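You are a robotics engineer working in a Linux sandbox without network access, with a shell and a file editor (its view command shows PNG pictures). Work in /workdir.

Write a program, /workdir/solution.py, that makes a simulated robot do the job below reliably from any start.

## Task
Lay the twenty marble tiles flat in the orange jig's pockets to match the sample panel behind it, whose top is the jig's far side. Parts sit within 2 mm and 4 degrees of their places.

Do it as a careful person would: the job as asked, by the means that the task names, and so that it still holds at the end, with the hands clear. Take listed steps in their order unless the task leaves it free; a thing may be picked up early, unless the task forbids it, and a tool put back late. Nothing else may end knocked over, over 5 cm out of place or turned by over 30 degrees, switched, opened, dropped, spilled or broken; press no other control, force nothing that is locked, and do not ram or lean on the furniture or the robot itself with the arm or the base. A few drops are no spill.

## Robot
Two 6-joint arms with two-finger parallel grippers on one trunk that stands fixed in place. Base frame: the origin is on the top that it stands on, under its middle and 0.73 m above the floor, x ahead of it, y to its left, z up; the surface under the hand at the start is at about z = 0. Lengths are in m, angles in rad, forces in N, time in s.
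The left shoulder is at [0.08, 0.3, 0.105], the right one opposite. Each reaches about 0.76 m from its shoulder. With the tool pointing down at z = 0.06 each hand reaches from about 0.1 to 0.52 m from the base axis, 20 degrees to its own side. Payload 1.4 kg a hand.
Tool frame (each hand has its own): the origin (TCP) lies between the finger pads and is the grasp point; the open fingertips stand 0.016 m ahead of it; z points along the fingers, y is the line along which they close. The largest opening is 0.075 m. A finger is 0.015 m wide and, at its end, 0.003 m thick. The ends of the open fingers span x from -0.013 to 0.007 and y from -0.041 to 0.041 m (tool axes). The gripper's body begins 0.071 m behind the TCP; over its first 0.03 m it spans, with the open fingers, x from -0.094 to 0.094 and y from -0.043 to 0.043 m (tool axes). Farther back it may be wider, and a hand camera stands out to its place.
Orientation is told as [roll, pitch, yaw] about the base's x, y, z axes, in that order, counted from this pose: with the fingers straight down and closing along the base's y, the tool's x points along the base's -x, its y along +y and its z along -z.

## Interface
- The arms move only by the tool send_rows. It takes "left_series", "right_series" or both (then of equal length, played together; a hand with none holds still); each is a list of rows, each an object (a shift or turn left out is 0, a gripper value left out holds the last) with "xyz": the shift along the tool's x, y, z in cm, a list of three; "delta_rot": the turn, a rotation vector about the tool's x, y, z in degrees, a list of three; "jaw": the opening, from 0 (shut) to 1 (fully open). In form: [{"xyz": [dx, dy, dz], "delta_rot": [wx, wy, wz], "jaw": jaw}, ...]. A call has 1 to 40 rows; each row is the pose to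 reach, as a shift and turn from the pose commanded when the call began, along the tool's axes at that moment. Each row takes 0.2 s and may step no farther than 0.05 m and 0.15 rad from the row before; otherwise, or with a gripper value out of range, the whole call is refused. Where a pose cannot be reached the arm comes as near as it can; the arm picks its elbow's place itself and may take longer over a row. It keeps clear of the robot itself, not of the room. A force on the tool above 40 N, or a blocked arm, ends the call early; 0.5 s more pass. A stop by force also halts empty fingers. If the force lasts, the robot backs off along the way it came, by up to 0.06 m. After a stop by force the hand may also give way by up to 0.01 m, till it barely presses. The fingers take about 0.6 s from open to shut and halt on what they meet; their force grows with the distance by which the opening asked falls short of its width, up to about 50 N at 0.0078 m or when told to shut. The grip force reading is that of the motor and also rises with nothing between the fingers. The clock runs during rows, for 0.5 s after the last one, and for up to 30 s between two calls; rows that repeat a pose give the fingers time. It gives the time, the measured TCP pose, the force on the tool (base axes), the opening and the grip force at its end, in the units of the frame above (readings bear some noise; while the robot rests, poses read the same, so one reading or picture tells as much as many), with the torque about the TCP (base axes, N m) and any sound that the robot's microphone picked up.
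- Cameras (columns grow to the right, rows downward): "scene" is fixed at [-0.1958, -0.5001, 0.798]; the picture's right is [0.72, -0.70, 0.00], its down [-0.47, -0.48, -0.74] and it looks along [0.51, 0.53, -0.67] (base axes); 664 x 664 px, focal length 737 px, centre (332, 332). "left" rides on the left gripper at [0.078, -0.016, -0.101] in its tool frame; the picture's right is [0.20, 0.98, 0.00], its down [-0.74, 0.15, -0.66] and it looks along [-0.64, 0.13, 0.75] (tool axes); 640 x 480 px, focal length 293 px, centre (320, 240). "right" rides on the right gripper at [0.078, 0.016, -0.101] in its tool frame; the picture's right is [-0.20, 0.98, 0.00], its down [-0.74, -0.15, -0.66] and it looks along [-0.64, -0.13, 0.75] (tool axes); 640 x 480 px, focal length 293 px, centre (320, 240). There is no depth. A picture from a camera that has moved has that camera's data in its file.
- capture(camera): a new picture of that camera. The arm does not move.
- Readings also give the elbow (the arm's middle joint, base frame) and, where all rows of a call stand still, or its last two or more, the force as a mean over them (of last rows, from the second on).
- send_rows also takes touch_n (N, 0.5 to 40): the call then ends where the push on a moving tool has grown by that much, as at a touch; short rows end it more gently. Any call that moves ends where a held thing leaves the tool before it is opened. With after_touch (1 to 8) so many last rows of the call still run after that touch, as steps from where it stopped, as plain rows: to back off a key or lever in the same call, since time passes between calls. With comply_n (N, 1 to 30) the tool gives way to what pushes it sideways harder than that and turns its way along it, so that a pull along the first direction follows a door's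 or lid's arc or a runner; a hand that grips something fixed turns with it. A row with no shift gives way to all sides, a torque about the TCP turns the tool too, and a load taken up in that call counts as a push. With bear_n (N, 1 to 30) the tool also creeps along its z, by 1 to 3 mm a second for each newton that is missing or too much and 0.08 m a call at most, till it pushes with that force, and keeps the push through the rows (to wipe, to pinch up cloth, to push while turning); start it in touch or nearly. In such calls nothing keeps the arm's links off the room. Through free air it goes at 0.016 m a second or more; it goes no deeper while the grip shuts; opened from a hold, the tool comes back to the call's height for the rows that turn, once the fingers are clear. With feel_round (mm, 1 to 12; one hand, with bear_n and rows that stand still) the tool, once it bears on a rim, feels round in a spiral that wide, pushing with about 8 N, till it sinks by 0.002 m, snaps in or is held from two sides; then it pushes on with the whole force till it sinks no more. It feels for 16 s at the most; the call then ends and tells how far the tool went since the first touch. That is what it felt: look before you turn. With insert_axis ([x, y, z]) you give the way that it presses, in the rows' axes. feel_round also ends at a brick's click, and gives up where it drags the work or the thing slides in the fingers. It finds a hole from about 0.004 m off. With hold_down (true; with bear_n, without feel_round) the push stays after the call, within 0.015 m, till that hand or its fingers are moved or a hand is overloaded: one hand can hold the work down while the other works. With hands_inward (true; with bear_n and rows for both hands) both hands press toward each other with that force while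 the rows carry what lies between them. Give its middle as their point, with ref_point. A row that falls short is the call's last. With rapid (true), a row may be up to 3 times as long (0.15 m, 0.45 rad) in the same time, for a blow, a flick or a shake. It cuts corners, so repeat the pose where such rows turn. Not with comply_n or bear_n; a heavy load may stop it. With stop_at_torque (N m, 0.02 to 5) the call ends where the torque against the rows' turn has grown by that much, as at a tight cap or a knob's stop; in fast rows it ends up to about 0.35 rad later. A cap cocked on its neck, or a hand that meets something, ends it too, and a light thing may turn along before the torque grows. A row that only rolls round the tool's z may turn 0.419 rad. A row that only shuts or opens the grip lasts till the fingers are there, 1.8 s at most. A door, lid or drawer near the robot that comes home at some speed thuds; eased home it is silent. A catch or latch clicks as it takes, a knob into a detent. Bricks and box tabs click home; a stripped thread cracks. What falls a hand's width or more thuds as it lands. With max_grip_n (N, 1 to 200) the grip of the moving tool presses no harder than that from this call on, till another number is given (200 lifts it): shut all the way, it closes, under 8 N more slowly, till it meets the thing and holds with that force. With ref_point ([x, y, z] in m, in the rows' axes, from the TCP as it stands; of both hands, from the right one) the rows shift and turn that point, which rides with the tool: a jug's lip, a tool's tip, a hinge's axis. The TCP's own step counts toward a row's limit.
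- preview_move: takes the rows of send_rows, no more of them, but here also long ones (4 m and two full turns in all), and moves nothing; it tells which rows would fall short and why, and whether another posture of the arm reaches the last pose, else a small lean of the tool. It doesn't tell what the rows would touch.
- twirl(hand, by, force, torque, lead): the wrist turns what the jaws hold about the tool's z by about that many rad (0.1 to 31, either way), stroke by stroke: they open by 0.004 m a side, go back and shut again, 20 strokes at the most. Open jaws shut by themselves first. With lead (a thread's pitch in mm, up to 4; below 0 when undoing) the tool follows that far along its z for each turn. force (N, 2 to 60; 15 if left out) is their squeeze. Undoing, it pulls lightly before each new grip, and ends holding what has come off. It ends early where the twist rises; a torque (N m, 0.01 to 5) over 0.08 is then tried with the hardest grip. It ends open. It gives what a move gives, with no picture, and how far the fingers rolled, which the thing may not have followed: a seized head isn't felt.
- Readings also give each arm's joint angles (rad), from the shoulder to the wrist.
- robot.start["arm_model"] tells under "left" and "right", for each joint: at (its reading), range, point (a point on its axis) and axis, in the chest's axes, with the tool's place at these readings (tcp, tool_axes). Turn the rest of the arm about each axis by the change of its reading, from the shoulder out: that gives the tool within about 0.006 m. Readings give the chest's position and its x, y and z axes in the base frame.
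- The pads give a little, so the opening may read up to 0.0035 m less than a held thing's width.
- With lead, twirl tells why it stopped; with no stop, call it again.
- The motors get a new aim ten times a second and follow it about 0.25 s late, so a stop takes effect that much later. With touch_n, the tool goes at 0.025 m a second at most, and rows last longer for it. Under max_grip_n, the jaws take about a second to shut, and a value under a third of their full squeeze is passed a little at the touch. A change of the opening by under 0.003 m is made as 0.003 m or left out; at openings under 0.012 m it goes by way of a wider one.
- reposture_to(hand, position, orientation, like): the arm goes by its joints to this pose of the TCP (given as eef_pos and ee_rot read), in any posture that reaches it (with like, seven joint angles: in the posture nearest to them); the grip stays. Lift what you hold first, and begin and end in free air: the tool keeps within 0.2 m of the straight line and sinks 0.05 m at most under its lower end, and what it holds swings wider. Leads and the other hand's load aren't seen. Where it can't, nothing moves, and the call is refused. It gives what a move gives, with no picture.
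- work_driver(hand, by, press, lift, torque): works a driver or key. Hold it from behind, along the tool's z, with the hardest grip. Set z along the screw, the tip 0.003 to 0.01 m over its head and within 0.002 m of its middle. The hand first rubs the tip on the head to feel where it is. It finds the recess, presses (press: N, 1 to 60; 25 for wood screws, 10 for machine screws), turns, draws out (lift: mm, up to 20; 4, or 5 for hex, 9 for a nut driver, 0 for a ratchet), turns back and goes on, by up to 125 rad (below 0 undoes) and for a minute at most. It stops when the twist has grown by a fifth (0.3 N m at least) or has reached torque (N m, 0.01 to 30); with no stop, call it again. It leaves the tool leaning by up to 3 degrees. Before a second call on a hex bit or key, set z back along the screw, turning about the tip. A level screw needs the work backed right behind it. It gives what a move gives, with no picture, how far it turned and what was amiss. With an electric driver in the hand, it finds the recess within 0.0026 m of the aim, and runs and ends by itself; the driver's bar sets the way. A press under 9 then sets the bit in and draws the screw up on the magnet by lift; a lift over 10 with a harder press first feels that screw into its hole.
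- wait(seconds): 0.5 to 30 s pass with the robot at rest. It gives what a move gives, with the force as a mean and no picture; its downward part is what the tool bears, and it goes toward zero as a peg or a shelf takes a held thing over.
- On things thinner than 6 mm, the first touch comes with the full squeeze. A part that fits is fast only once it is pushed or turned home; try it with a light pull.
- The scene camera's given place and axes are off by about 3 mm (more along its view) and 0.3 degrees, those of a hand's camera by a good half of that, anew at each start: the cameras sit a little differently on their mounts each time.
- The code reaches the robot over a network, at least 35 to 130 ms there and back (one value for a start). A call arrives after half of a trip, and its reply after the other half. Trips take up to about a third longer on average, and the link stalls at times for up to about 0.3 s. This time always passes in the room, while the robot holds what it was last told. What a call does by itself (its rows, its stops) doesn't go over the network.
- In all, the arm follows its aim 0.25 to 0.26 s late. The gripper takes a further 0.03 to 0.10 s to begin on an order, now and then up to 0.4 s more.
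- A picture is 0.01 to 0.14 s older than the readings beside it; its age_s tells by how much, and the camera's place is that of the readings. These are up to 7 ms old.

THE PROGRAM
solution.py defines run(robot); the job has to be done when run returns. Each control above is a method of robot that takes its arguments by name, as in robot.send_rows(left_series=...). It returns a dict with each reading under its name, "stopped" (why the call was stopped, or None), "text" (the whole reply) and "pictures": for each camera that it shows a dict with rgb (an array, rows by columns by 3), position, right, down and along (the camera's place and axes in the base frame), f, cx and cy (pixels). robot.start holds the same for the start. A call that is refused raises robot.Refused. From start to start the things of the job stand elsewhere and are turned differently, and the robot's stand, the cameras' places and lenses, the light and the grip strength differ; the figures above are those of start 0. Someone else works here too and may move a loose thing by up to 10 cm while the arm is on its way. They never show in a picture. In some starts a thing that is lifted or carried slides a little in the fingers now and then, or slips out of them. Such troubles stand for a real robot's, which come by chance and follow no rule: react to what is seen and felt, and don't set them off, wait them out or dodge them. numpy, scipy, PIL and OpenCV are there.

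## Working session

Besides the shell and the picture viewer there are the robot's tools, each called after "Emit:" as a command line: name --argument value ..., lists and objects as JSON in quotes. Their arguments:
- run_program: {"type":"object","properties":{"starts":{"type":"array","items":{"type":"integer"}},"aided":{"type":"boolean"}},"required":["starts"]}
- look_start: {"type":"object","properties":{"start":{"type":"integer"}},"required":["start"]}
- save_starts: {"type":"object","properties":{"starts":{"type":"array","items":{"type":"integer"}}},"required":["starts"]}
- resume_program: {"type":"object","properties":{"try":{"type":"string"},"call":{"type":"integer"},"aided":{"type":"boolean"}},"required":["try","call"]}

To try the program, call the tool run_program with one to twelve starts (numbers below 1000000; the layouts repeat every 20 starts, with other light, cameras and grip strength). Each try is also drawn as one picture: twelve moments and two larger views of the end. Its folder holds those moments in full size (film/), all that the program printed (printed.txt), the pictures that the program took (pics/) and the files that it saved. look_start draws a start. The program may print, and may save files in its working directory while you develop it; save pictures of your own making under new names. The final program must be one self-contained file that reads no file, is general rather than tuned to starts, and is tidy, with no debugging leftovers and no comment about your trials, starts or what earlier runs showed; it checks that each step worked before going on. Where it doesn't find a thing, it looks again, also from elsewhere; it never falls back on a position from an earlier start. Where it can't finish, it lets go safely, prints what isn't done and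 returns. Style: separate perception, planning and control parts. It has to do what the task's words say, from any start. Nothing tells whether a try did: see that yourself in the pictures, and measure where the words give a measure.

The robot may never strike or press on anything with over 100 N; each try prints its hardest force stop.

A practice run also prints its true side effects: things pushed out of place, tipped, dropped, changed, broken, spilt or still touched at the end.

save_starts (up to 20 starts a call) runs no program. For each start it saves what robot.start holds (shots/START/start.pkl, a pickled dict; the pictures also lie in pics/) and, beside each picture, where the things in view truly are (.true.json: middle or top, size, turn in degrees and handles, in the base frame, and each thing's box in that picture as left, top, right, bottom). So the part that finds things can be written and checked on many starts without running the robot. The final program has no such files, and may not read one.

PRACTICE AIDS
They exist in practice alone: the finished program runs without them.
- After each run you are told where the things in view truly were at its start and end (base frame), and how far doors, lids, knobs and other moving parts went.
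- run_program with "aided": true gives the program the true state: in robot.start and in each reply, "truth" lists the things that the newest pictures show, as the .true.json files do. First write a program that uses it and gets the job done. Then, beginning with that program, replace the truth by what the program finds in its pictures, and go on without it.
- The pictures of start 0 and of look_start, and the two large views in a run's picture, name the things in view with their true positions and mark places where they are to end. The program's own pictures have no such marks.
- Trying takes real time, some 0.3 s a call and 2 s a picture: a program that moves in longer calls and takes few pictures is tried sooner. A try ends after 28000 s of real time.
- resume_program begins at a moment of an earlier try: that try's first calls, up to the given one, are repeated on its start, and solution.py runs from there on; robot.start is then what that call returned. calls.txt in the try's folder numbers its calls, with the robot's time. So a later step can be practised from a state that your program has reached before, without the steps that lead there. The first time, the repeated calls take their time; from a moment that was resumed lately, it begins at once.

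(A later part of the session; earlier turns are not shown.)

```bash
cd /workdir && cat parts/g_job.py
```

```text
MOST_STEPS, MOST_SETBACKS, MOST_NIPS = 220, 45, 4
PRESS_OPENING, PRESS_DEPTH = 15 * MM, 10 * MM


class Job:
    """The work, step by step; each step looks at how it went."""

    def __init__(self, robot):
        self.robot = robot
        self.hands = {side: Hand(robot, side) for side in SIDES}
        self.bench = self.planner = self.move = self.aim = None
        self.active, self.parked, self.setbacks = "left", set(), 0
        self.fallen, self.mislaid, self.scene_shift = [], [], np.eye(4)

    def attempt(self, action, *arguments):
        """What the action gives, or None after a setback.

        A fallen tile is to be looked for; any other failure counts against the pose that the hand was making for.
        """
        try:
            return action(*arguments)
        except Setback as setback:
            print(f"Setback: {setback}")
            self.setbacks += 1
            if isinstance(setback, Slip):
                self.fallen.append(setback.tile)
            elif self.aim:
                self.planner.shunned.append(self.aim)
            self.aim = None

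    # ---- Moving

    def rise(self, hand, extra=0.0):
        if hand.squeezes and not hand.load:
            hand.release(10 * MM)
        goal = raised(self.planner.hover(hand, hand.pose), extra)
        if goal[2, 3] - hand.pose[2, 3] > 6 * MM:
            hand.shift(goal, 8 * MM)

    def follow_route(self, hand, goal, opening=None):
        self.rise(hand)
        route = self.planner.route(hand, goal)
        if route is None:
            raise Setback(f"the {hand.side} hand has no clear way")
        hand.move(paced(route, 30 * MM), None if hand.load else opening)

    def park(self, *sides):
        for side in sides:
            if side not in self.parked:
                self.follow_route(self.hands[side], self.planner.parking[side], MAX_OPENING)
                self.parked.add(side)

    def park_both(self):
        self.park(self.active, other_side(self.active))

    def travel(self, hand, goal, opening=MAX_OPENING):
        """Brings a hand over the goal, with the other one out of its way."""
        self.aim = hand.side, goal
        self.park(other_side(hand.side))
        self.active = hand.side
        self.parked.discard(hand.side)
        self.follow_route(hand, self.planner.hover(hand, goal), opening)

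    # ---- Looking

    def robot_spheres(self, looking=None):
        arms = [arm_spheres(side, hand.pose)[HAND_SPHERES.stop if side == looking else 0:] for side, hand in self.hands.items()]
        return np.concatenate([MAST] + arms)

    def look(self, hand):
        """Takes in a picture from the hand's camera; returns its view and the loose tiles that it measured."""
        view = hand.view_of(hand.capture())
        view.cover_solids(self.bench.fixtures, self.robot_spheres(hand.side))
        held = hand.load_in_world() if hand.load else None
        if held:
            place_held(view, held, hand.in_base_axes(SLIDE_SPREAD))
        measured = self.bench.study(view, held)
        if measured is None:
            raise Setback(f"the {hand.side} camera's picture doesn't match the jig")
        hand.learn(view, held)
        self.bench.weigh_laid(view, held)
        return view, measured

    def tour(self, action, target, distance, count, sides=SIDES, direction=(0, 0, -1)):
        """Brings a camera to one viewpoint of the target after another, and yields what action(hand) gives there."""
        def visit(hand, pose):
            self.travel(hand, pose)
            return action(hand)

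        eyes = []
        for _ in range(count):
            viewpoint = self.planner.viewpoint(sides, target, distance, direction, eyes)
            if viewpoint is None:
                return
            hand, pose = self.hands[viewpoint[0]], viewpoint[1]
            eyes.append(apply(pose, hand.mount[:3, 3]))
            if outcome := self.attempt(visit, hand, pose):
                yield outcome

    def scene_view(self, reply=None):
        """The scene camera's view, and the spheres round the robot at that time."""
        picture = (reply or self.robot.capture(camera="scene"))["pictures"]["scene"]
        return View(picture, stated_pose(picture), spread(*[1e-6] * 6)), self.robot_spheres()

    def study_scene(self, view, spheres):
        view.pose = self.scene_shift @ view.pose
        view.prior = view.pose, view.covariance
        if self.bench.pattern is None:
            self.bench.pattern = read_panel(view, self.bench.jig)[0]
        view.cover_solids(self.bench.fixtures, spheres)
        self.bench.study(view)

    # ---- Getting to know the bench

    def survey(self):
        scenes, seen = self.seek_jig_in_scene()
        self.set_up(self.seek_jig_by_hand() if seen is None else seen)
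        self.attempt(self.park_both)
        scenes.append(self.scene_view())
        for side in SIDES[::-1]:
            self.hands[side].calibration.doubt_base(25 * MM if seen is None else 0.008 * np.linalg.norm(scenes[0][0].eye - seen[:3, 3]))
            for distance, first in ((0.26, True), (0.2, False)):
                if not any(self.tour(functools.partial(self.calibrate, with_mount=first), self.bench.jig[:3, 3], distance, 5, [side])):
                    raise Setback(f"the {side} camera can't make out the jig")
        shift = self.anchor_world()
        if seen is not None:
            self.scene_shift = shift
        for scene in scenes:
            self.study_scene(*scene)
        panel, facing = apply(self.bench.jig, PANEL_MIDDLE), self.bench.jig[:3, :3] @ turn_y(30 * DEG)[:, 0]
        if self.bench.pattern is None and not any(self.tour(self.read_sample, panel, 0.32, 6, SIDES, facing)):
            raise Setback("the sample panel can't be read")

    def set_up(self, jig):
        self.bench = Bench(jig)
        self.planner = Planner(self.bench, self.hands)
        self.parked.clear()

    def anchor_world(self):
        """Shifts the jig to where the two hands' views agree that it is; returns that shift."""
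        shift = -np.mean([hand.calibration.base_shift for hand in self.hands.values()], axis=0)
        for hand in self.hands.values():
            hand.calibration.shift_world(shift)
        shift = make_pose(position=[*shift, 0])
        self.set_up(shift @ self.bench.jig)
        return shift

    def swing(self, hand, angle, radius):
        """Draws an arm in to this radius and swings it outward to this angle, high over the bench."""
        start = joint_angles(hand.side, hand.pose)
        drawn_in = joint_angles(hand.side, folded_pose(hand.side, start[0], radius))
        swung = np.r_[OUTWARD[hand.side] * angle, drawn_in[1:]]
        hand.move(paced(joint_axes(hand.side, np.r_[np.linspace(start, drawn_in, 20), np.linspace(drawn_in, swung, 20)])[2], 30 * MM))

    def seek_jig_in_scene(self):
        """Views from the scene camera, with the arms ever elsewhere till the jig shows well; and its pose or None."""
        scenes = [self.scene_view(self.robot.start)]
        jig, support = find_jig(scenes[0][0])
        for radius in (0.22, 0.34):
            if support < 0.7:
                for side, hand in self.hands.items():
                    in_the_way = OUTWARD[side] * scenes[0][0].eye[1] > 0.3
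                    self.attempt(self.swing, hand, 70 * DEG if in_the_way else 0, radius)
                scenes.append(self.scene_view())
                jig, support = max((jig, support), find_jig(scenes[-1][0]), key=lambda found: found[1])
        return scenes, jig if support > 0.3 else None

    def seek_jig_by_hand(self):
        for angle, hand in itertools.product((-35 * DEG, -10 * DEG), self.hands.values()):
            self.attempt(self.swing, hand, angle, 0.2)
            view = hand.view_of(hand.capture())
            self.attempt(self.swing, hand, 0, 0.2)
            jig = match_jig(view)
            if jig is not None and align_with_jig(view, jig):
                return jig
        raise Setback("the jig can't be found")

    def calibrate(self, hand, with_mount):
        """Learns where the hand truly is from a view of the empty jig; False if the jig doesn't show."""
        picture = hand.capture()
        if with_mount:
            hand.check_mount(picture)
        view = hand.view_of(picture)
        if not align_with_jig(view, self.bench.jig):
            return False
        hand.learn(view, None)
        return True

    def read_sample(self, hand):
        self.bench.pattern = read_panel(hand.view_of(hand.capture()), self.bench.jig)[0]
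        return self.bench.pattern is not None

    # ---- Finding tiles

    def looks_round(self):
        """Looks for loose tiles, ever more thoroughly, and yields after each look."""
        for afresh in (False, True):
            self.park_both()
            self.bench.bare &= not afresh
            self.study_scene(*self.scene_view())
            yield
            visited = []
            while (spot := self.bench.unseen_spot(visited)) is not None:
                visited.append(spot)
                yield any(self.tour(self.look, spot, 0.22, 2))
            while self.mislaid:
                tile = self.mislaid.pop()
                yield self.bench.lacks(tile.colour) and self.hunt(tile, 0.13)

    def hunt(self, lost, reach):
        """Looks from up to three sides for a tile that was last known near here, however it lies; tells if it was found."""
        known, views, spot = self.bench.tiles(), [], np.r_[lost.xy, TILE_HEIGHT]
        for view, measured in self.tour(self.look, spot, 0.15 + reach, 3):
            new = [tile for tile in measured if tile.colour == lost.colour and not any(same_place(tile, other) for other in known)]
            if any(np.linalg.norm(tile.xy - lost.xy) < reach or not self.bench.lacks(lost.colour) for tile in new):
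                return True
            views.append(view)
            stray = find_stray(views, lost.colour, spot, reach, self.bench.jig, self.bench.tiles()) if len(views) > 1 else None
            if stray and stray.match > 0.14:
                self.bench.add_stray(stray)
                return True
        return False

    def recover(self, hand):
        """Lifts the hand well clear of a tile that has fallen, and finds that tile."""
        lost = self.fallen.pop()
        self.attempt(self.rise, hand, 0.05)
        if not (self.hunt(lost, 0.075) or self.hunt(lost, 0.13)):
            self.mislaid.append(lost)

    def sight(self, hand, tile, must_show=True):
        """The tile as the hand's camera now measures it."""
        for seen in self.look(hand)[1]:
            if seen.colour == tile.colour and same_place(seen, tile):
                seen.pose = max(seen.alike(seen.pose), key=lambda pose: pose[:3, 0] @ tile.pose[:3, 0])
                return seen
        if not must_show and tile in self.bench.loose:
            return tile
        self.bench.loose = [other for other in self.bench.loose if not same_place(other, tile)]
        self.mislaid.append(tile)
        raise Setback(f"a {tile.colour} tile isn't where it was")

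    # ---- Moving a tile

    def pick(self, move):
        hand, width = self.hands[move.side], grip_width(move.tile, move.grasp)
        self.travel(hand, move.tile.pose @ move.grasp, width + 2 * FINGER_ROOM)
        tile = self.sight(hand, move.tile)
        goal = tile.pose @ move.grasp
        if not np.isfinite(self.planner.finger_cost(tile, move.grasp[None, None]) + self.planner.work_cost(hand.side, goal[None])):
            raise Setback(f"there is no room to take a {tile.colour} tile this way")
        hand.settle(raised(goal, 18 * MM), 2.5 * MM, 8 * MM)
        for tries in range(3):
            hand.settle(goal, 2 * MM, 1.5 * MM)
            tile = self.sight(hand, tile, must_show=False)
            goal = tile.pose @ move.grasp
            hand.settle(goal, 1.5 * MM, 0.7 * MM)
            hand.set_opening(0)
            gripped = hand.grips(width) and hand.opening < width + 4.5 * MM
            if gripped and (tries == 2 or hand.miss(goal)[1] < (1.1 if move.by_rim else 3) * MM):
                break
            hand.set_opening(width + 2 * FINGER_ROOM)
            if not gripped:
                raise Setback(f"the fingers didn't get hold of a {tile.colour} tile")
        self.bench.loose.remove(tile)
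        self.lift(hand, tile, move)

    def rescue(self, move):
        """Takes up a stray tile; should that fail, it has to be found anew."""
        hand, width, goal = self.hands[move.side], grip_width(move.tile, move.grasp), move.tile.pose @ move.grasp
        self.travel(hand, goal, width + 2 * FINGER_ROOM)
        self.look(hand)
        self.fallen.append(move.tile)
        if move.tile not in self.bench.loose:
            raise Setback(f"a stray {move.tile.colour} tile isn't where it was")
        self.bench.loose.remove(move.tile)
        hand.settle(raised(goal, 22 * MM), 2 * MM, 8 * MM)
        hand.settle(goal, 1.5 * MM, 1 * MM)
        hand.set_opening(0)
        if not hand.grips(width):
            raise Setback(f"the fingers didn't get hold of a stray {move.tile.colour} tile")
        self.fallen.pop()
        self.lift(hand, move.tile, move)

    def lift(self, hand, tile, move):
        hand.take(tile)
        self.move = move
        self.rise(hand)

    def deliver(self, hand):
        """Tries once to lay the held tile; else puts it down where it can be taken better."""
        place = self.planner.pocket_place(hand, self.move.pocket) if self.move.by_rim else None
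        self.move = self.move._replace(by_rim=False)
        if place is None:
            self.put_down(hand)
        else:
            self.lay(hand, place)

    def put_down(self, hand):
        place = self.planner.ground_place(hand, self.move.pocket)
        if place is None:
            self.study_scene(*self.scene_view())
            raise Setback("there is no room to put a tile down")
        self.travel(hand, place @ inverse(hand.load.pose))
        self.look(hand)
        tile = hand.load.moved_to(place, None)
        if any(other.distance(tile.corners()).min() < 8 * MM or same_place(other, tile) for other in self.bench.loose):
            raise Setback("a place on the bench is no longer free")
        hand.settle(raised(place, 4 * MM) @ inverse(hand.load.pose), 3 * MM, 2 * MM)
        hand.shift(raised(place, -0.5 * MM) @ inverse(hand.load.pose), 3 * MM, touching=True)
        tile.pose[:2, 3] = (hand.pose @ hand.load.pose)[:2, 3]
        (self.fallen if self.move.tile.is_stray or place[2, 2] < 0.99 else self.bench.loose).append(tile)
        hand.release(10 * MM)
        self.rise(hand)

    def load_miss(self, hand, goal):
        """How far sideways a new picture has the held tile from this pose."""
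        self.look(hand)
        if not hand.load_shows:
            raise Setback("the held tile can't be made out")
        return hand.miss(goal @ inverse(hand.load.pose))[0]

    def line_up(self, hand, place):
        """Holds the tile just over its pocket's ribs, as exactly as the camera can tell."""
        over = raised(place, RIB_TOP - FLOOR + 3.5 * MM)
        for _ in range(3):
            hand.settle(over @ inverse(hand.load.pose), 0.7 * MM, 1.7 * MM)
            if self.load_miss(hand, over) < 0.9 * MM:
                return

    def ease_in(self, hand, place):
        """Lowers the tile into the pocket, circling ever wider; tells whether it sank between the ribs."""
        goal = raised(place, -1 * MM) @ inverse(hand.load.pose)
        ring, approach = turn_z(np.linspace(0, 2 * np.pi, 9))[:, :, 0], [*paced([hand.pose, goal], 3 * MM), goal]
        for radius in (1.6 * MM, 3 * MM, 4.2 * MM):
            hand.move([*approach, *make_pose(position=radius * ring) @ goal, goal], touching=True)
            if (hand.pose @ hand.load.pose)[2, 3] - place[2, 3] < 4.2 * MM:
                return True
            approach = []
        return False

    def lay(self, hand, place):
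        self.travel(hand, place @ inverse(hand.load.pose))
        self.load_miss(hand, place)
        hand.settle(raised(place, TILE_HEIGHT + 6 * MM) @ inverse(hand.load.pose), 1.3 * MM, 4 * MM)
        for tries in range(3):
            self.line_up(hand, place)
            if self.ease_in(hand, place):
                break
        self.bench.mark_laid(self.move.pocket)
        hand.release(3.8 * MM)
        self.leave_tile(hand)

    def leave_tile(self, hand):
        hand.shift(raised(hand.pose, 12 * MM), 5 * MM)
        hand.shift(raised(hand.pose, 16 * MM), opening=MAX_OPENING)
        self.look(hand)

    # ---- Shifting a tile with the fingertips

    def drag(self, drag):
        """Presses the fingertips on a tile's top and slides it along the bench."""
        hand = self.hands[drag.side]
        self.travel(hand, drag.tile.pose @ drag.press)
        tile = self.sight(hand, drag.tile)
        hand.set_opening(PRESS_OPENING)
        hand.settle(raised(tile.pose @ drag.press, 5 * MM), 2 * MM, 2 * MM)
        pressed, slide = raised(tile.pose @ drag.press, -PRESS_DEPTH), make_pose(position=np.linspace(0, drag.shift, 13))
        hand.move([*paced([hand.pose, pressed], 3 * MM), *slide @ pressed], touching=True)
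        tile.pose = slide[-1] @ tile.pose
        self.leave_tile(hand)

    def nip_home(self, tile):
        """Closes the fingertips just over the laid tiles; that pushes one that hangs on a rib into its pocket."""
        rise = np.abs((inverse(tile.pose) @ tile.likeliest)[2, :2]) * tile.half[:2]
        lengthwise = not tile.nips[-1] if tile.nips else bool(rise[0] > rise[1] + 0.5 * MM)
        tile.nips.append(lengthwise)
        cost, side, nip = self.planner.best_touch(tile, nips(tile)[int(lengthwise)::2])
        if not np.isfinite(cost):
            raise Setback(f"a {tile.colour} tile in the jig is out of reach")
        hand, width, goal = self.hands[side], grip_width(tile, nip), tile.pose @ nip
        self.travel(hand, goal, width + 2 * FINGER_ROOM)
        for height in (9 * MM, 0):
            self.look(hand)
            hand.settle(raised(goal, height), 0.8 * MM + height / 6, 0.8 * MM + height / 4)
        hand.set_opening(width - 7 * MM)
        hand.set_opening(width + FINGER_ROOM)
        tile.forget()
        self.leave_tile(hand)

    # ---- Checking the laid tiles

    def make_sure(self, tile):
        """Looks at a laid tile from other sides till it is plain how it lies."""
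        views = self.tour(self.look, tile.pose[:3, 3], 0.18, 3)
        while abs(tile.seating) < PLAIN_SEATING and not tile.is_missing and next(views, None):
            pass

    def inspect(self):
        """Judges all laid tiles afresh."""
        for tile in self.bench.laid.values():
            tile.forget()
        list(self.tour(self.look, self.bench.jig[:3, 3], 0.21, 3))
        for tile in self.bench.laid.values():
            self.make_sure(tile)

    def faults(self):
        return [pocket for pocket, tile in self.bench.laid.items()
                if tile.is_missing or tile.seating < (0 if len(tile.nips) < MOST_NIPS else -PLAIN_SEATING)]

    def mend(self, pocket):
        tile = self.bench.laid[pocket]
        self.make_sure(tile)
        if pocket not in self.faults():
            return
        if tile.is_missing:
            self.fallen.append(self.bench.laid.pop(pocket))
        elif len(tile.nips) < MOST_NIPS:
            self.nip_home(tile)
        else:
            self.bench.loose.append(self.bench.laid.pop(pocket).moved_to(tile.likeliest, None))

    # ---- The whole job

    def step(self):
        """Does the next piece of work; False when nothing more can be done."""
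        hand = self.hands[self.active]
        if hand.load:
            self.deliver(hand)
        elif self.fallen:
            self.recover(hand)
        elif move := self.planner.next_rescue():
            self.rescue(move)
        elif self.faults():
            self.mend(self.faults()[0])
        elif not self.bench.empty_pockets():
            self.inspect()
            return bool(self.faults())
        elif (move := self.planner.next_move(self.active)) is None:
            return any(self.planner.next_move(self.active) or self.planner.next_rescue() or self.faults() for _ in self.looks_round())
        elif isinstance(move, Drag):
            self.drag(move)
        else:
            self.pick(move)
        return True

    def work(self):
        self.survey()
        for _ in range(MOST_STEPS):
            if self.setbacks > MOST_SETBACKS or self.attempt(self.step) is False:
                return

    def finish(self):
        """Puts down what is still held and takes both hands out of the way."""
        hand = self.hands[self.active]
        for _ in range(4 if self.planner else 0):
            if hand.load:
                self.attempt(self.put_down, hand)
            if not hand.load:
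                self.attempt(self.park_both)

    def undone(self):
        if self.bench is None or self.bench.pattern is None:
            return ["no tile is laid"]
        return [f"no {self.bench.pattern[pocket]} tile lies flat in the pocket at row {pocket[0] + 1}, column {pocket[1] + 1}"
                for pocket in self.bench.empty_pockets() + self.faults()]


def run(robot):
    job = Job(robot)
    try:
        job.work()
    except Setback as setback:
        print(f"Stopped: {setback}")
    job.finish()
    print("\n".join(f"Not done: {what}" for what in job.undone()) or "All twenty tiles lie in their pockets.")
```

```bash
cd /workdir && cat parts/f_control.py parts/d_bench.py && cat t45.py && cat parts/z_dev.py parts/zz_stress.py v/force2.py
```

```text
# ======================================================================================
# Control
# ======================================================================================

GRIP_FORCE = 20
MOST_ROWS = 40
LAG_LIMIT = np.array([15 * MM, 15 * MM, 20 * MM, 3 * DEG, 3 * DEG, 3 * DEG])
# How a tile lies between the fingers, in the tool's axes: as it was gripped, and after it has slid.
GRIP_SPREAD = spread(1 * MM, 0.5 * MM, 1 * MM, 0.5 * DEG, 1.5 * DEG, 0.6 * DEG)
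SLIDE_SPREAD = spread(3 * MM, 0.5 * MM, 2.5 * MM, 0.5 * DEG, 5 * DEG, 0.6 * DEG)


class Setback(Exception):
    """A step that didn't work out; the job goes on from wherever that left it."""


class Slip(Setback):
    """A tile has left the fingers about here."""

    def __init__(self, tile):
        super().__init__(f"a {tile.colour} tile slipped out of the fingers")
        self.tile = tile


def read_pose(reply, side):
    return make_pose(Rotation.from_euler("xyz", reply[side + "_ee_rot"]).as_matrix() @ TOOL_DOWN, reply[side + "_eef_pos"])


def paced(poses, stride, swivel=0.11):
    """Rows along a path, evenly paced but for a gentle start and end."""
    poses = np.array(poses)
    steps = difference(poses[1:], poses[:-1])
    lengths = np.maximum(np.linalg.norm(steps[:, :3], axis=1) / stride, np.linalg.norm(steps[:, 3:], axis=1) / swivel)
    marks = np.r_[0, np.cumsum(lengths + 1e-6)]
    strides = np.ones(int(np.ceil(marks[-1])))
    if len(strides) > 2:
        strides = np.r_[0.4, strides, 0.3]
    places = np.interp(np.cumsum(strides) / strides.sum() * marks[-1], marks, np.arange(len(poses)))
    index = np.minimum(places.astype(int), len(steps) - 1)
    return nudge(poses[index], steps[index] * (places - index)[:, None])


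class Hand:
    """One arm with its gripper and camera. Poses given to it are true ones, not read ones."""

    def __init__(self, robot, side):
        self.robot, self.side = robot, side
        self.command, self.lag = read_pose(robot.start, side), np.zeros(6)
        self.calibration = Calibration(side, self.command)
        self.note(robot.start)
        picture = robot.start["pictures"][side]
        self.stated_mount = inverse(self.read) @ stated_pose(picture)
        self.mount, self.mount_quality = self.stated_mount, 0.0
        self.load, self.load_shows = None, False
        self.check_mount(picture)

    def check_mount(self, picture):
        """Takes the camera's place on the hand from this picture if the fingers show better in it than before."""
        mount, quality = fit_mount(picture, self.mount, self.opening)
        if quality > self.mount_quality:
            self.mount, self.mount_quality = mount, quality

    def note(self, reply):
        self.read, self.opening = read_pose(reply, self.side), reply[self.side + "_gripper_width"]
        self.squeezes = reply[self.side + "_gripper_force"] > 4
        self.calibration.follow(self.read)

    @property
    def pose(self):
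        return self.calibration.true_pose(self.read)

    def outline(self):
        """Points of the fingers and of their load, in the tool's frame."""
        return np.concatenate([finger_points(self.opening)] + ([self.load.corners()] if self.load else []))

    def play(self, commands, opening=None, **options):
        """Sends commanded poses as rows, in one call, and checks how it ended."""
        rows = [{"xyz": (local[:3, 3] * 100).tolist(), "delta_rot": Rotation.from_matrix(local[:3, :3]).as_rotvec(degrees=True).tolist()}
                for local in inverse(self.command) @ np.array(commands)]
        if opening is not None:
            rows = [dict(row, jaw=float(np.clip(opening / MAX_OPENING, 0, 1))) for row in rows]
        try:
            reply = self.robot.send_rows(**{self.side + "_series": rows}, **options)
        except self.robot.Refused as refusal:
            raise Setback(f"a move was refused: {refusal}") from refusal
        self.note(reply)
        fell_short = any(key.startswith(self.side + " hand out of reach") for key in reply)
        self.command, self.lag = (self.read, np.zeros(6)) if reply["stopped"] or fell_short else (commands[-1], self.lag)
        if self.load and not self.grips(grip_width(self.load, inverse(self.load.pose))):
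            fallen, self.load = self.load_in_world(), None
            raise Slip(fallen)
        if reply["stopped"] or fell_short:
            raise Setback(reply["stopped"] or f"the {self.side} hand fell short")

    def move(self, poses, opening=None, touching=False):
        """Goes through these poses; in free air it learns by how much the soft arm trails its command."""
        commands = [nudge(self.calibration.read_pose(pose), self.lag) for pose in poses]
        for first in range(0, len(commands), MOST_ROWS):
            self.play(commands[first:first + MOST_ROWS], opening)
        if not touching:
            self.lag = np.clip(self.lag + 0.7 * (difference(self.command, self.read) - self.lag), -LAG_LIMIT, LAG_LIMIT)

    def shift(self, goal, stride=12 * MM, **options):
        self.move(paced([self.pose, goal], stride), **options)

    def miss(self, goal):
        """How far the fingertips are from where the goal has them: sideways, counting the turn, and in height."""
        step = carried_step(self.pose[:3, 3], apply(self.pose, [0, 0, TIP + 5 * MM])) @ difference(goal, self.pose)
        return np.linalg.norm(step[:2]) + 0.02 * abs(step[5]), abs(step[2])

    def settle(self, goal, sideways, upright):
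        """Corrects the pose till it is so near the goal; tells whether it had to move."""
        for tries in range(10):
            if np.all(np.array(self.miss(goal)) < np.array([sideways, upright]) * (1 + 0.08 * tries)):
                return tries > 0
            self.shift(goal, 7 * MM)
        if max(self.miss(goal)) > 4 * MM:
            raise Setback(f"the {self.side} hand is held off its place")
        return True

    def set_opening(self, opening):
        self.play([self.command], opening, max_grip_n=GRIP_FORCE)

    def grips(self, width):
        return self.squeezes and self.opening > width - 4.5 * MM

    def release(self, room):
        self.load = None
        self.set_opening(self.opening + room)

    def take(self, tile):
        """Notes that the shut fingers hold this tile, which they have squared up and centred."""
        pose = inverse(self.pose) @ tile.face_up().pose
        across = np.argmax(np.abs(pose[1, :3]))
        rotation = turn(np.cross(pose[:3, across] * np.sign(pose[1, across]), [0, 1, 0])) @ pose[:3, :3]
        self.load = Tile(tile.colour, make_pose(rotation, pose[:3, 3] * [1, 0, 1]), GRIP_SPREAD)

    def in_base_axes(self, covariance):
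        axes = np.kron(np.eye(2), self.pose[:3, :3])
        return axes @ covariance @ axes.T

    def load_in_world(self):
        return self.load.moved_to(self.pose @ self.load.prior[0], self.in_base_axes(GRIP_SPREAD))

    def learn(self, view, held):
        """Takes over where a fitted picture has the camera and the held tile."""
        self.calibration.learn(self.mount, view)
        self.load_shows = held is not None and held.match > 0 and held.match + held.support > 0.8
        if self.load_shows:
            self.load.pose = self.mount @ inverse(view.pose) @ held.pose
            self.load.prior = self.mount @ inverse(view.prior[0]) @ held.prior[0], GRIP_SPREAD

    def capture(self):
        picture = self.robot.capture(camera=self.side)["pictures"][self.side]
        self.read = stated_pose(picture) @ inverse(self.stated_mount)
        self.calibration.follow(self.read)
        return picture

    def view_of(self, picture):
        """The picture with the pose that the calibration expects of the camera."""
        view = View(picture, *self.calibration.expect(self.mount)[:2])
        view.cover_hand(self.mount, self.opening)
        return view


# ---- What is known of the bench ------------------------------------------------------

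GROUND_STEP = 5 * MM
PLAIN_SEATING = 2.5


def top_points(tile):
    grid = np.linspace(-0.75, 0.75, 5)
    return apply(tile.pose, np.array([[a, b, 1] for a in grid for b in grid]) * tile.half)


def same_place(first, second):
    return np.linalg.norm(first.pose[:3, 3] - second.pose[:3, 3]) < 14 * MM


def pooled_support(bodies):
    """How many edge points of these bodies showed, and what share of them fitted."""
    seen = sum(body.seen for body in bodies)
    return seen, sum(body.seen * body.support for body in bodies) / max(seen, 1)


class LaidTile(Tile):
    """A tile that was put into a pocket, with what pictures say for each way that it may lie there."""

    def __init__(self, colour, pose):
        super().__init__(colour, pose, flat_spread(0.6 * MM, 1 * DEG))
        poses, self.flat = ways_to_lie(self.size)
        self.ways, self.nips = pose @ poses, []
        self.forget()

    def forget(self):
        self.scores, self.most = np.zeros((2, len(self.ways)))

    def weigh(self, view, others):
        score, most = evidence(view, self, self.ways, others)
        self.scores += score
        self.most += most

    @property
    def likeliest(self):
        return self.ways[self.scores.argmax()]

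    @property
    def is_missing(self):
        best = self.scores.argmax()
        return self.most[best] > 8 and self.scores[best] < 0.2 * self.most[best]

    @property
    def seating(self):
        """By how much the pictures speak for a tile flat in its pocket against one that hangs on a rib."""
        return self.scores[self.flat].max() - self.scores[~self.flat].max()


class Bench:
    """The jig, the tiles in it, the loose tiles and the ground that has been seen bare."""

    def __init__(self, jig):
        self.jig = jig
        self.fixtures = furniture(jig) + BASE_PLATES
        self.pattern, self.loose, self.laid = None, [], {}
        x, y = np.meshgrid(np.arange(-0.4, 0.39, GROUND_STEP), np.arange(-0.56, 0.49, GROUND_STEP), indexing="ij")
        self.ground = apply(jig, np.stack([x, y, np.zeros_like(x)], -1))
        self.open = self.is_open(self.ground[..., :2])
        self.bare = np.zeros(x.shape, bool)

    def is_open(self, xy):
        """Whether a loose tile could lie here."""
        points = np.insert(xy, 2, TILE_HEIGHT / 2, axis=-1)
        free = np.min([box.distance(points) for box in self.fixtures], axis=0) > 6 * MM
        near = np.min([np.linalg.norm(xy - base[:2], axis=-1) for base in ARM_BASES.values()], axis=0) < 0.75
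        return free & near & (xy[..., 0] > -0.04) & (np.linalg.norm(xy, axis=-1) > 0.065) & ~over_jig(self.jig, xy)

    def tiles(self, apart_from=None):
        return [tile for tile in [*self.loose, *self.laid.values()] if tile is not apart_from]

    def strays(self):
        return [tile for tile in self.loose if tile.is_stray]

    def empty_pockets(self):
        return [pocket for pocket in POCKETS if pocket not in self.laid]

    def count(self, colour):
        return sum(tile.colour == colour for tile in self.tiles())

    def lacks(self, colour):
        return self.count(colour) < list(self.pattern.values()).count(colour)

    def proper_tile(self, pocket):
        return Tile(self.pattern[pocket], pocket_pose(self.jig, pocket))

    def is_covered(self, pocket):
        """Whether a stray tile lies in the way of this pocket."""
        points = top_points(self.proper_tile(pocket))
        return any(tile.distance(points).min() < 12 * MM for tile in self.strays())

    def mark_laid(self, pocket):
        self.laid[pocket] = LaidTile(self.pattern[pocket], pocket_pose(self.jig, pocket))

    def add_stray(self, tile):
        """Notes a tile that has fallen; it counts as laid if it lies in or on a pocket that is meant for it."""
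        for other in self.laid.values():
            if np.linalg.norm(other.xy - tile.xy) < 0.07:
                other.forget()
        for pocket in self.empty_pockets():
            if self.pattern[pocket] == tile.colour and tile.lies_flat:
                steps = np.abs(difference(tile.alike(tile.pose), pocket_pose(self.jig, pocket)))
                if np.any(np.all(steps < [4.5 * MM, 4.5 * MM, 4 * MM, 20 * DEG, 20 * DEG, 7 * DEG], axis=1)):
                    return self.mark_laid(pocket)
        self.loose.append(tile)

    # ---- Taking in a picture

    def study(self, view, held=None):
        """Fits the camera, the held tile and all else in view to a picture, and notes what it showed.

        Returns the loose tiles that it measured, or None if the picture can't be squared with the jig.
        """
        laid, carried = [tile for tile in self.laid.values() if view.is_near(tile.xy)], [held] if held else []
        for radii in ((6, 4, 2.5), (14, 10, 6, 4, 2.5)):
            if held:
                held.pose = view.prior[0] @ inverse(view.pose) @ held.pose
            for body in [view] + laid:
                body.pose = body.prior[0]
            fit(view, radii, self.jig, laid, held, self.loose, rigid=True)
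            tiles = self.tiles_in(view, carried)
            unseen = [known for known in self.loose if not any(same_place(known, tile) for tile in tiles)]
            fit(view, (2.5, 1.5, 1.5), self.jig, tiles + laid, held, unseen)
            seen, support = pooled_support([view] + laid)
            if seen < 80 or support > 0.7:
                break
        for tile in laid:
            tile.pose = tile.prior[0]
        if seen >= 80 and support < 0.5:
            return None
        for tile in tiles + carried:
            tile.match = match_of([view], tile, [other for other in tiles + laid + carried if other is not tile])
        measured = [tile for tile in tiles if tile.seen >= 10 and tile.match > 0.2 and tile.support + tile.match > 1.0
                    and view.shows(top_points(tile), carried).mean() > 0.6]
        self.note_tiles(view, measured, carried)
        self.note_ground(view, carried)
        return measured

    def tiles_in(self, view, carried):
        """The loose tiles that may be in the picture: the known ones, and any that their colour gives away."""
        groups = [[tile] for tile in self.loose
                  if not tile.is_stray and view.is_near(tile.xy) and view.shows(top_points(tile), carried).mean() > 0.5]
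        for tile in find_tiles(view, self.is_open, [*self.laid.values(), *self.strays(), *carried]):
            group = next((group for group in groups if group[0].size == tile.size and same_place(group[0], tile)), None)
            if group:
                group.append(tile)
            elif tile.match > 0.6:
                groups.append([tile])
        tiles = [place_loose(view, group, [other for other in self.tiles() + carried if not same_place(other, group[0])])
                 for group in groups]
        return [tile for k, tile in enumerate(tiles) if not any(same_place(tile, other) for other in tiles[:k])]

    def note_tiles(self, view, measured, carried):
        def is_gone(tile):
            shown = top_points(tile)[view.shows(top_points(tile), carried)]
            return view.is_near(tile.xy) and len(shown) > 15 and sample(view.colours["wood"], view.project(shown)).mean() > 0.7

        self.loose = [known for known in self.loose if not is_gone(known)]
        for tile in sorted(measured, key=lambda tile: tile.match):
            self.loose = [known for known in self.loose if tile.distance(known.pose[:3, 3]) > 5 * MM] + [tile]

    def weigh_laid(self, view, held):
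        """Adds what a close picture says of the laid tiles that are still in doubt."""
        for tile in self.laid.values():
            if tile.seating < 2 * PLAIN_SEATING and np.linalg.norm(tile.pose[:3, 3] - view.eye) < 0.3:
                tile.weigh(view, self.tiles(tile) + ([held] if held else []))

    def note_ground(self, view, carried):
        cells = self.open & ~self.bare & view.is_near(self.ground[..., :2])
        points = self.ground[cells]
        self.bare[cells] = view.shows(points, self.loose + carried) & (sample(view.colours["wood"], view.project(points)) > 0.5)

    # ---- Room on the bench

    def room_on(self, cells, margin):
        """For each cell of the ground, how far it is inside these cells, less the loose tiles and a margin round them."""
        for tile in self.loose:
            cells = cells & (tile.distance(self.ground) > margin)
        return cv2.distanceTransform(np.pad(cells, 1).astype(np.uint8), cv2.DIST_L2, 5)[1:-1, 1:-1] * GROUND_STEP

    def free_spots(self):
        """Places where a tile can be put down, and the room that each has."""
        room = self.room_on(self.bare, 3 * MM)[::4, ::4]
        return self.ground[::4, ::4][room > 38 * MM], room[room > 38 * MM]

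    def unseen_spot(self, visited):
        """The most promising place where a tile could lie unseen, or None."""
        room = self.room_on(self.open & ~self.bare, 8 * MM)
        for spot in visited:
            room[np.linalg.norm(self.ground - spot, axis=-1) < 0.05] = 0
        spots, room = self.ground[room > 11 * MM], room[room > 11 * MM]
        if len(spots) == 0:
            return None
        return spots[np.argmin(np.linalg.norm(spots - self.jig[:3, 3], axis=1) - 4 * np.minimum(room, 0.04))]
# map of what the planner can do for a lone tile at each place
from dev import *
class R: pass
PAT=dict(zip(POCKETS,[dict(w='white',g='green',r='red',y='yellow')[c] for c in 'wwwwrggggyggggywwwwr']))
jy=float(sys.argv[1]); col=sys.argv[2]; step=float(sys.argv[3])
r=R(); r.start=start(0); job=Job(r); job.set_up(make_pose(position=(0.348,jy,0))); b=job.bench; pl=job.planner; b.pattern=PAT; b.bare=b.open.copy()
rng=np.random.default_rng(1); t0=time.time(); worst=0
ys=np.arange(jy+.46,jy-.57,-step)
print('      '+''.join('%-5d'%round(y*100) if k%5==0 else '' for k,y in enumerate(ys)))
for x in np.arange(0.72,-0.03,-step):
    row=''
    for y in ys:
        t=Tile(col,make_pose(turn_z(rng.uniform(0,np.pi)),(x,y,.0075)))
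        solids=b.fixtures+jig_boxes(b.jig)[1:]
        if min(s.distance(apply(t.pose,probes(t.size)[2])).min() for s in solids)<.003 or np.hypot(x,y)<.075: row+=' '; continue
        if not b.is_open(t.xy): row+='o'; continue
        b.loose=[t]
        c=pl.grasp_cost(t,deep_grasps(t)).min()
        if c<9: row+='.'; continue
        t1=time.time(); cost,d=pl.drag_of(t); worst=max(worst,time.time()-t1)
        row+='+' if c+6<cost else ('X' if cost>=HOPELESS else str(round(np.arccos(min(1,-d.press[2,2]))/DEG)//10))
    print('%5.2f '%x+row,flush=True)
print(time.time()-t0,worst)


# ---- development only
import pickle, time as _time, traceback
class Recorder:
    def __init__(self, robot):
        self._r = robot; self.start = robot.start; self.Refused = robot.Refused; self.log = []; self.n = 0; self.truth = None; self.t = 0
    def __getattr__(self, name):
        f = getattr(self._r, name)
        def call(**kw):
            self.n += 1
            try: r = f(**kw)
            except self.Refused as e:
                self.log.append((name, kw, ('refused', str(e)))); raise
            k = dict(r); k.pop('text', None) if name != 'preview_move' and not r.get('stopped') else 0
            if 'truth' in r: self.truth = r['truth']
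            if 'time' in r: self.t = r['time']
            if r.get('pictures'): k['pictures'] = {c: {a: b for a, b in p.items() if a != 'rgb'} for c, p in r['pictures'].items()}
            self.log.append((name, kw, k)); return r
        return call
np.set_printoptions(precision=2, suppress=True, linewidth=200)
_D = dict(states={}, rec=None, lays=0, picks=0)
def _say(*a): print(f"[{_D['rec'].n} {_D['rec'].t:.0f}s]", *a, flush=True)
def _u(step): return np.round(np.r_[step[:3] / MM, step[3:] / DEG], 1).tolist()
def _pk(t): return (t.colour, t.pose.copy(), t.prior, t.support, t.seen, t.size)
def _wrap(cls, name, before=None, after=None):
    f = getattr(cls, name)
    def g(self, *a, **k):
        c = before(self, *a, **k) if before else None
        r = f(self, *a, **k)
        if after: after(self, c, r, *a, **k)
        return r
    setattr(cls, name, g)
def _study_before(b, view, held=None, *a, **k):
    H = _D['job'].hands[_D['job'].active]
    _D['states'][_D['rec'].n] = dict(prior=view.prior, jig=b.jig, loose=[_pk(t) for t in b.loose], laid={p: _pk(t) for p, t in b.laid.items()},
        held=_pk(H.load_in_world()) if held else None, hands={s: dict(mount=h.mount, opening=h.opening, pose=h.pose) for s, h in _D['job'].hands.items()}, pattern=b.pattern)
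def _study_after(b, c, r, view, held=None, *a, **k):
    s = _D['states'][_D['rec'].n]; s['pose'] = view.pose
    _say('   look inn', _u(difference(view.pose, view.prior[0])), 'jig %d/%.2f' % pooled_support([view] + list(b.laid.values())),
         'meas', None if r is None else len(r), 'loose', len(b.loose),
         (f'held {held.support:.2f}/{held.match:.2f} ' + str(_u(difference(view.prior[0] @ inverse(view.pose) @ held.pose, s['held'][1])))
          + (' SLID' if not np.allclose(held.prior[0], s['held'][1]) else '')) if held else '')
_wrap(Bench, 'study', _study_before, _study_after)
def _doubts(b): return ' '.join('%d:%+.1f%s' % (POCKETS.index(p), t.seating, 'M' if t.is_missing else '') for p, t in b.laid.items() if t.seating < PLAIN_SEATING or t.is_missing)
_wrap(Bench, 'weigh_laid', None, lambda b, c, r, *a: _doubts(b) and _say('     doubt', _doubts(b)))
def _tile(t): return '%s %s %s yaw %d tilt %d' % (t.colour, np.round(np.array(t.size) / MM).astype(int).tolist(), t.pose[:3, 3].round(3).tolist(), round(yaw_of(t.pose) / DEG), round(np.arccos(min(t.pose[2, 2], 1)) / DEG))
_wrap(Job, 'pick', lambda j, m: _say('PICK', m.side, _tile(m.tile), 'w', round(grip_width(m.tile, m.grasp) / MM),
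      'tilt', round(np.arccos(min(1, -m.grasp[2, 2])) / DEG), 'rim', m.by_rim, 'pocket', POCKETS.index(m.pocket)))
_wrap(Job, 'lay', lambda j, h, *a: _say('LAY', POCKETS.index(j.move.pocket)), lambda j, c, r, h, *a: _say('  laid', len(j.bench.laid), 'seating %.1f' % j.bench.laid[j.move.pocket].seating, _u(difference(j.bench.laid[j.move.pocket].likeliest, j.bench.laid[j.move.pocket].pose))))
_wrap(Job, 'put_down', None, lambda j, c, r, h: _say('PUT', _tile((j.fallen or j.bench.loose)[-1])))
_wrap(Job, 'drag', lambda j, d: _say('DRAG', d.side, _tile(d.tile), d.shift, 'tilt', round(np.arccos(min(1, -d.press[2, 2])) / DEG)))
_wrap(Job, 'rescue', lambda j, m: _say('RESCUE', m.side, _tile(m.tile), 'w', round(grip_width(m.tile, m.grasp) / MM), 'tip', (apply(m.tile.pose @ m.grasp, [0, 0, TIP]) / MM).round().tolist(), 'tilt', round(np.arccos(min(1, -(m.tile.pose @ m.grasp)[2, 2])) / DEG)))
_wrap(Job, 'nip_home', lambda j, t: _say('NIP', t.nips, _tile(t), '%.1f' % t.seating, _u(difference(t.likeliest, t.pose))), lambda j, c, r, t: _say('  nipped %.1f' % t.seating, t.nips, _u(difference(t.likeliest, t.pose))))
_wrap(Job, 'hunt', lambda j, t, r: _say('HUNT', _tile(t), r), lambda j, c, r, *a: _say('  hunted', r))
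_wrap(Job, 'inspect', lambda j: _say('INSPECT'), lambda j, c, r: _say('  inspected', ' '.join('%.0f' % j.bench.laid[p].seating for p in POCKETS)))
_wrap(Job, 'ease_in', lambda j, h, p: _say('  ease from', _u(difference(h.pose @ h.load.pose, p))), lambda j, c, r, h, p: _say('  eased', r, _u(difference(h.pose @ h.load.pose, p))))
_wrap(Job, 'looks_round', lambda j: _say('SEARCH', [_tile(t) for t in j.bench.loose]))
_wrap(Job, 'survey', None, lambda j, c, r: _say('SURVEYED', j.bench.jig[:2, 3].round(4), round(yaw_of(j.bench.jig) / DEG, 2), ''.join(c[0] for c in j.bench.pattern.values()), len(j.bench.loose)))
_wrap(Job, 'anchor_world', lambda j: _say('ANCHOR', j.bench.jig[:2, 3].round(4), [(h.calibration.base_shift / MM).round(1) for h in j.hands.values()]))
_wrap(Job, '__init__', lambda j, r: _D.update(job=j))
_wrap(Hand, 'check_mount', None, lambda h, c, r, p: h.mount_quality < 9 and _say('   mount', h.side, round(h.mount_quality, 2), _u(difference(h.mount, h.stated_mount))))
_wrap(Calibration, 'learn', lambda c, m, v: _say('   align inn', _u(difference(v.pose, v.prior[0])), v.seen, round(v.support, 2)) if _D['rec'].n not in _D['states'] else 0)
_wrap(Setback, '__init__', lambda s, *a: _say('SETBACK', *a))
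_find_stray = find_stray
def find_stray(views, *a):
    t0 = _time.process_time(); t = _find_stray(views, *a); _say('   stray', len(views), t and (_tile(t), round(t.match, 2)), 'cpu %.1f' % (_time.process_time() - t0)); return t
class _Cap(Exception): pass
def _cap(j):
    if _D['rec'].t > _D.get('cap', 1700): _say('CAP'); j.setbacks = 999
_wrap(Job, 'step', None, lambda j, c, r: _cap(j))
_run = run
def run(robot):
    rec = _D['rec'] = Recorder(robot); t0 = _time.process_time()
    try: _run(rec)
    except Exception: traceback.print_exc(); print(traceback.format_exc())
    finally:
        _say('END cpu', round(_time.process_time() - t0))
        pickle.dump(dict(start=rec.start, log=rec.log, states=_D['states']), open('log.pkl', 'wb'))
_OFF = {2: (0, 3, 0), 3: (3, 0, 0), 4: (0, 0, 7), 7: (2.5, 2.5, 0), 9: (0, -3, 0), 12: (-3, 0, 0), 14: (0, 2.5, 4), 17: (0, -2.5, 0), 19: (2.5, 0, 0), 22: (0, 2.5, 0)}
_DROP = {5: (0, 0, 0), 10: (12, 9, 20), 15: (-20, 14, 40), 20: (6, -5, 10)}
_ease, _miss, _lay = Job.ease_in, Job.load_miss, Job.lay
def _lay2(j, h, p):
    _D['lays'] += 1; _D['first'] = True; return _lay(j, h, p)
def _ease2(j, h, p):
    if _D['lays'] not in _OFF: return _ease(j, h, p)
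    x, y, a = _OFF[_D['lays']]; _say('  FORCED OFFSET', x, y, a)
    q = p @ make_pose(turn_z(a * DEG), (x * MM, y * MM, 0))
    h.settle(raised(q, 8 * MM) @ inverse(h.load.pose), 0.7 * MM, 1.5 * MM); return True
def _miss2(j, h, p):
    if _D['lays'] in _DROP and _D.pop('first', 0):
        x, y, a = _DROP[_D['lays']]; _say('  FORCED DROP', x, y, a)
        h.shift(nudge(h.pose, np.array([x * MM, y * MM, 0, 0, 0, a * DEG]))); h.set_opening(h.opening + 12 * MM)
    return _miss(j, h, p)
Job.lay, Job.ease_in, Job.load_miss = _lay2, _ease2, _miss2

_sj = Job.seek_jig_in_scene
def _forced(j):
    scenes, jig = _sj(j)
    return scenes, None if abs(scenes[0][0].eye[1] - (-0.8392)) < 1e-3 else jig
Job.seek_jig_in_scene = _forced
```

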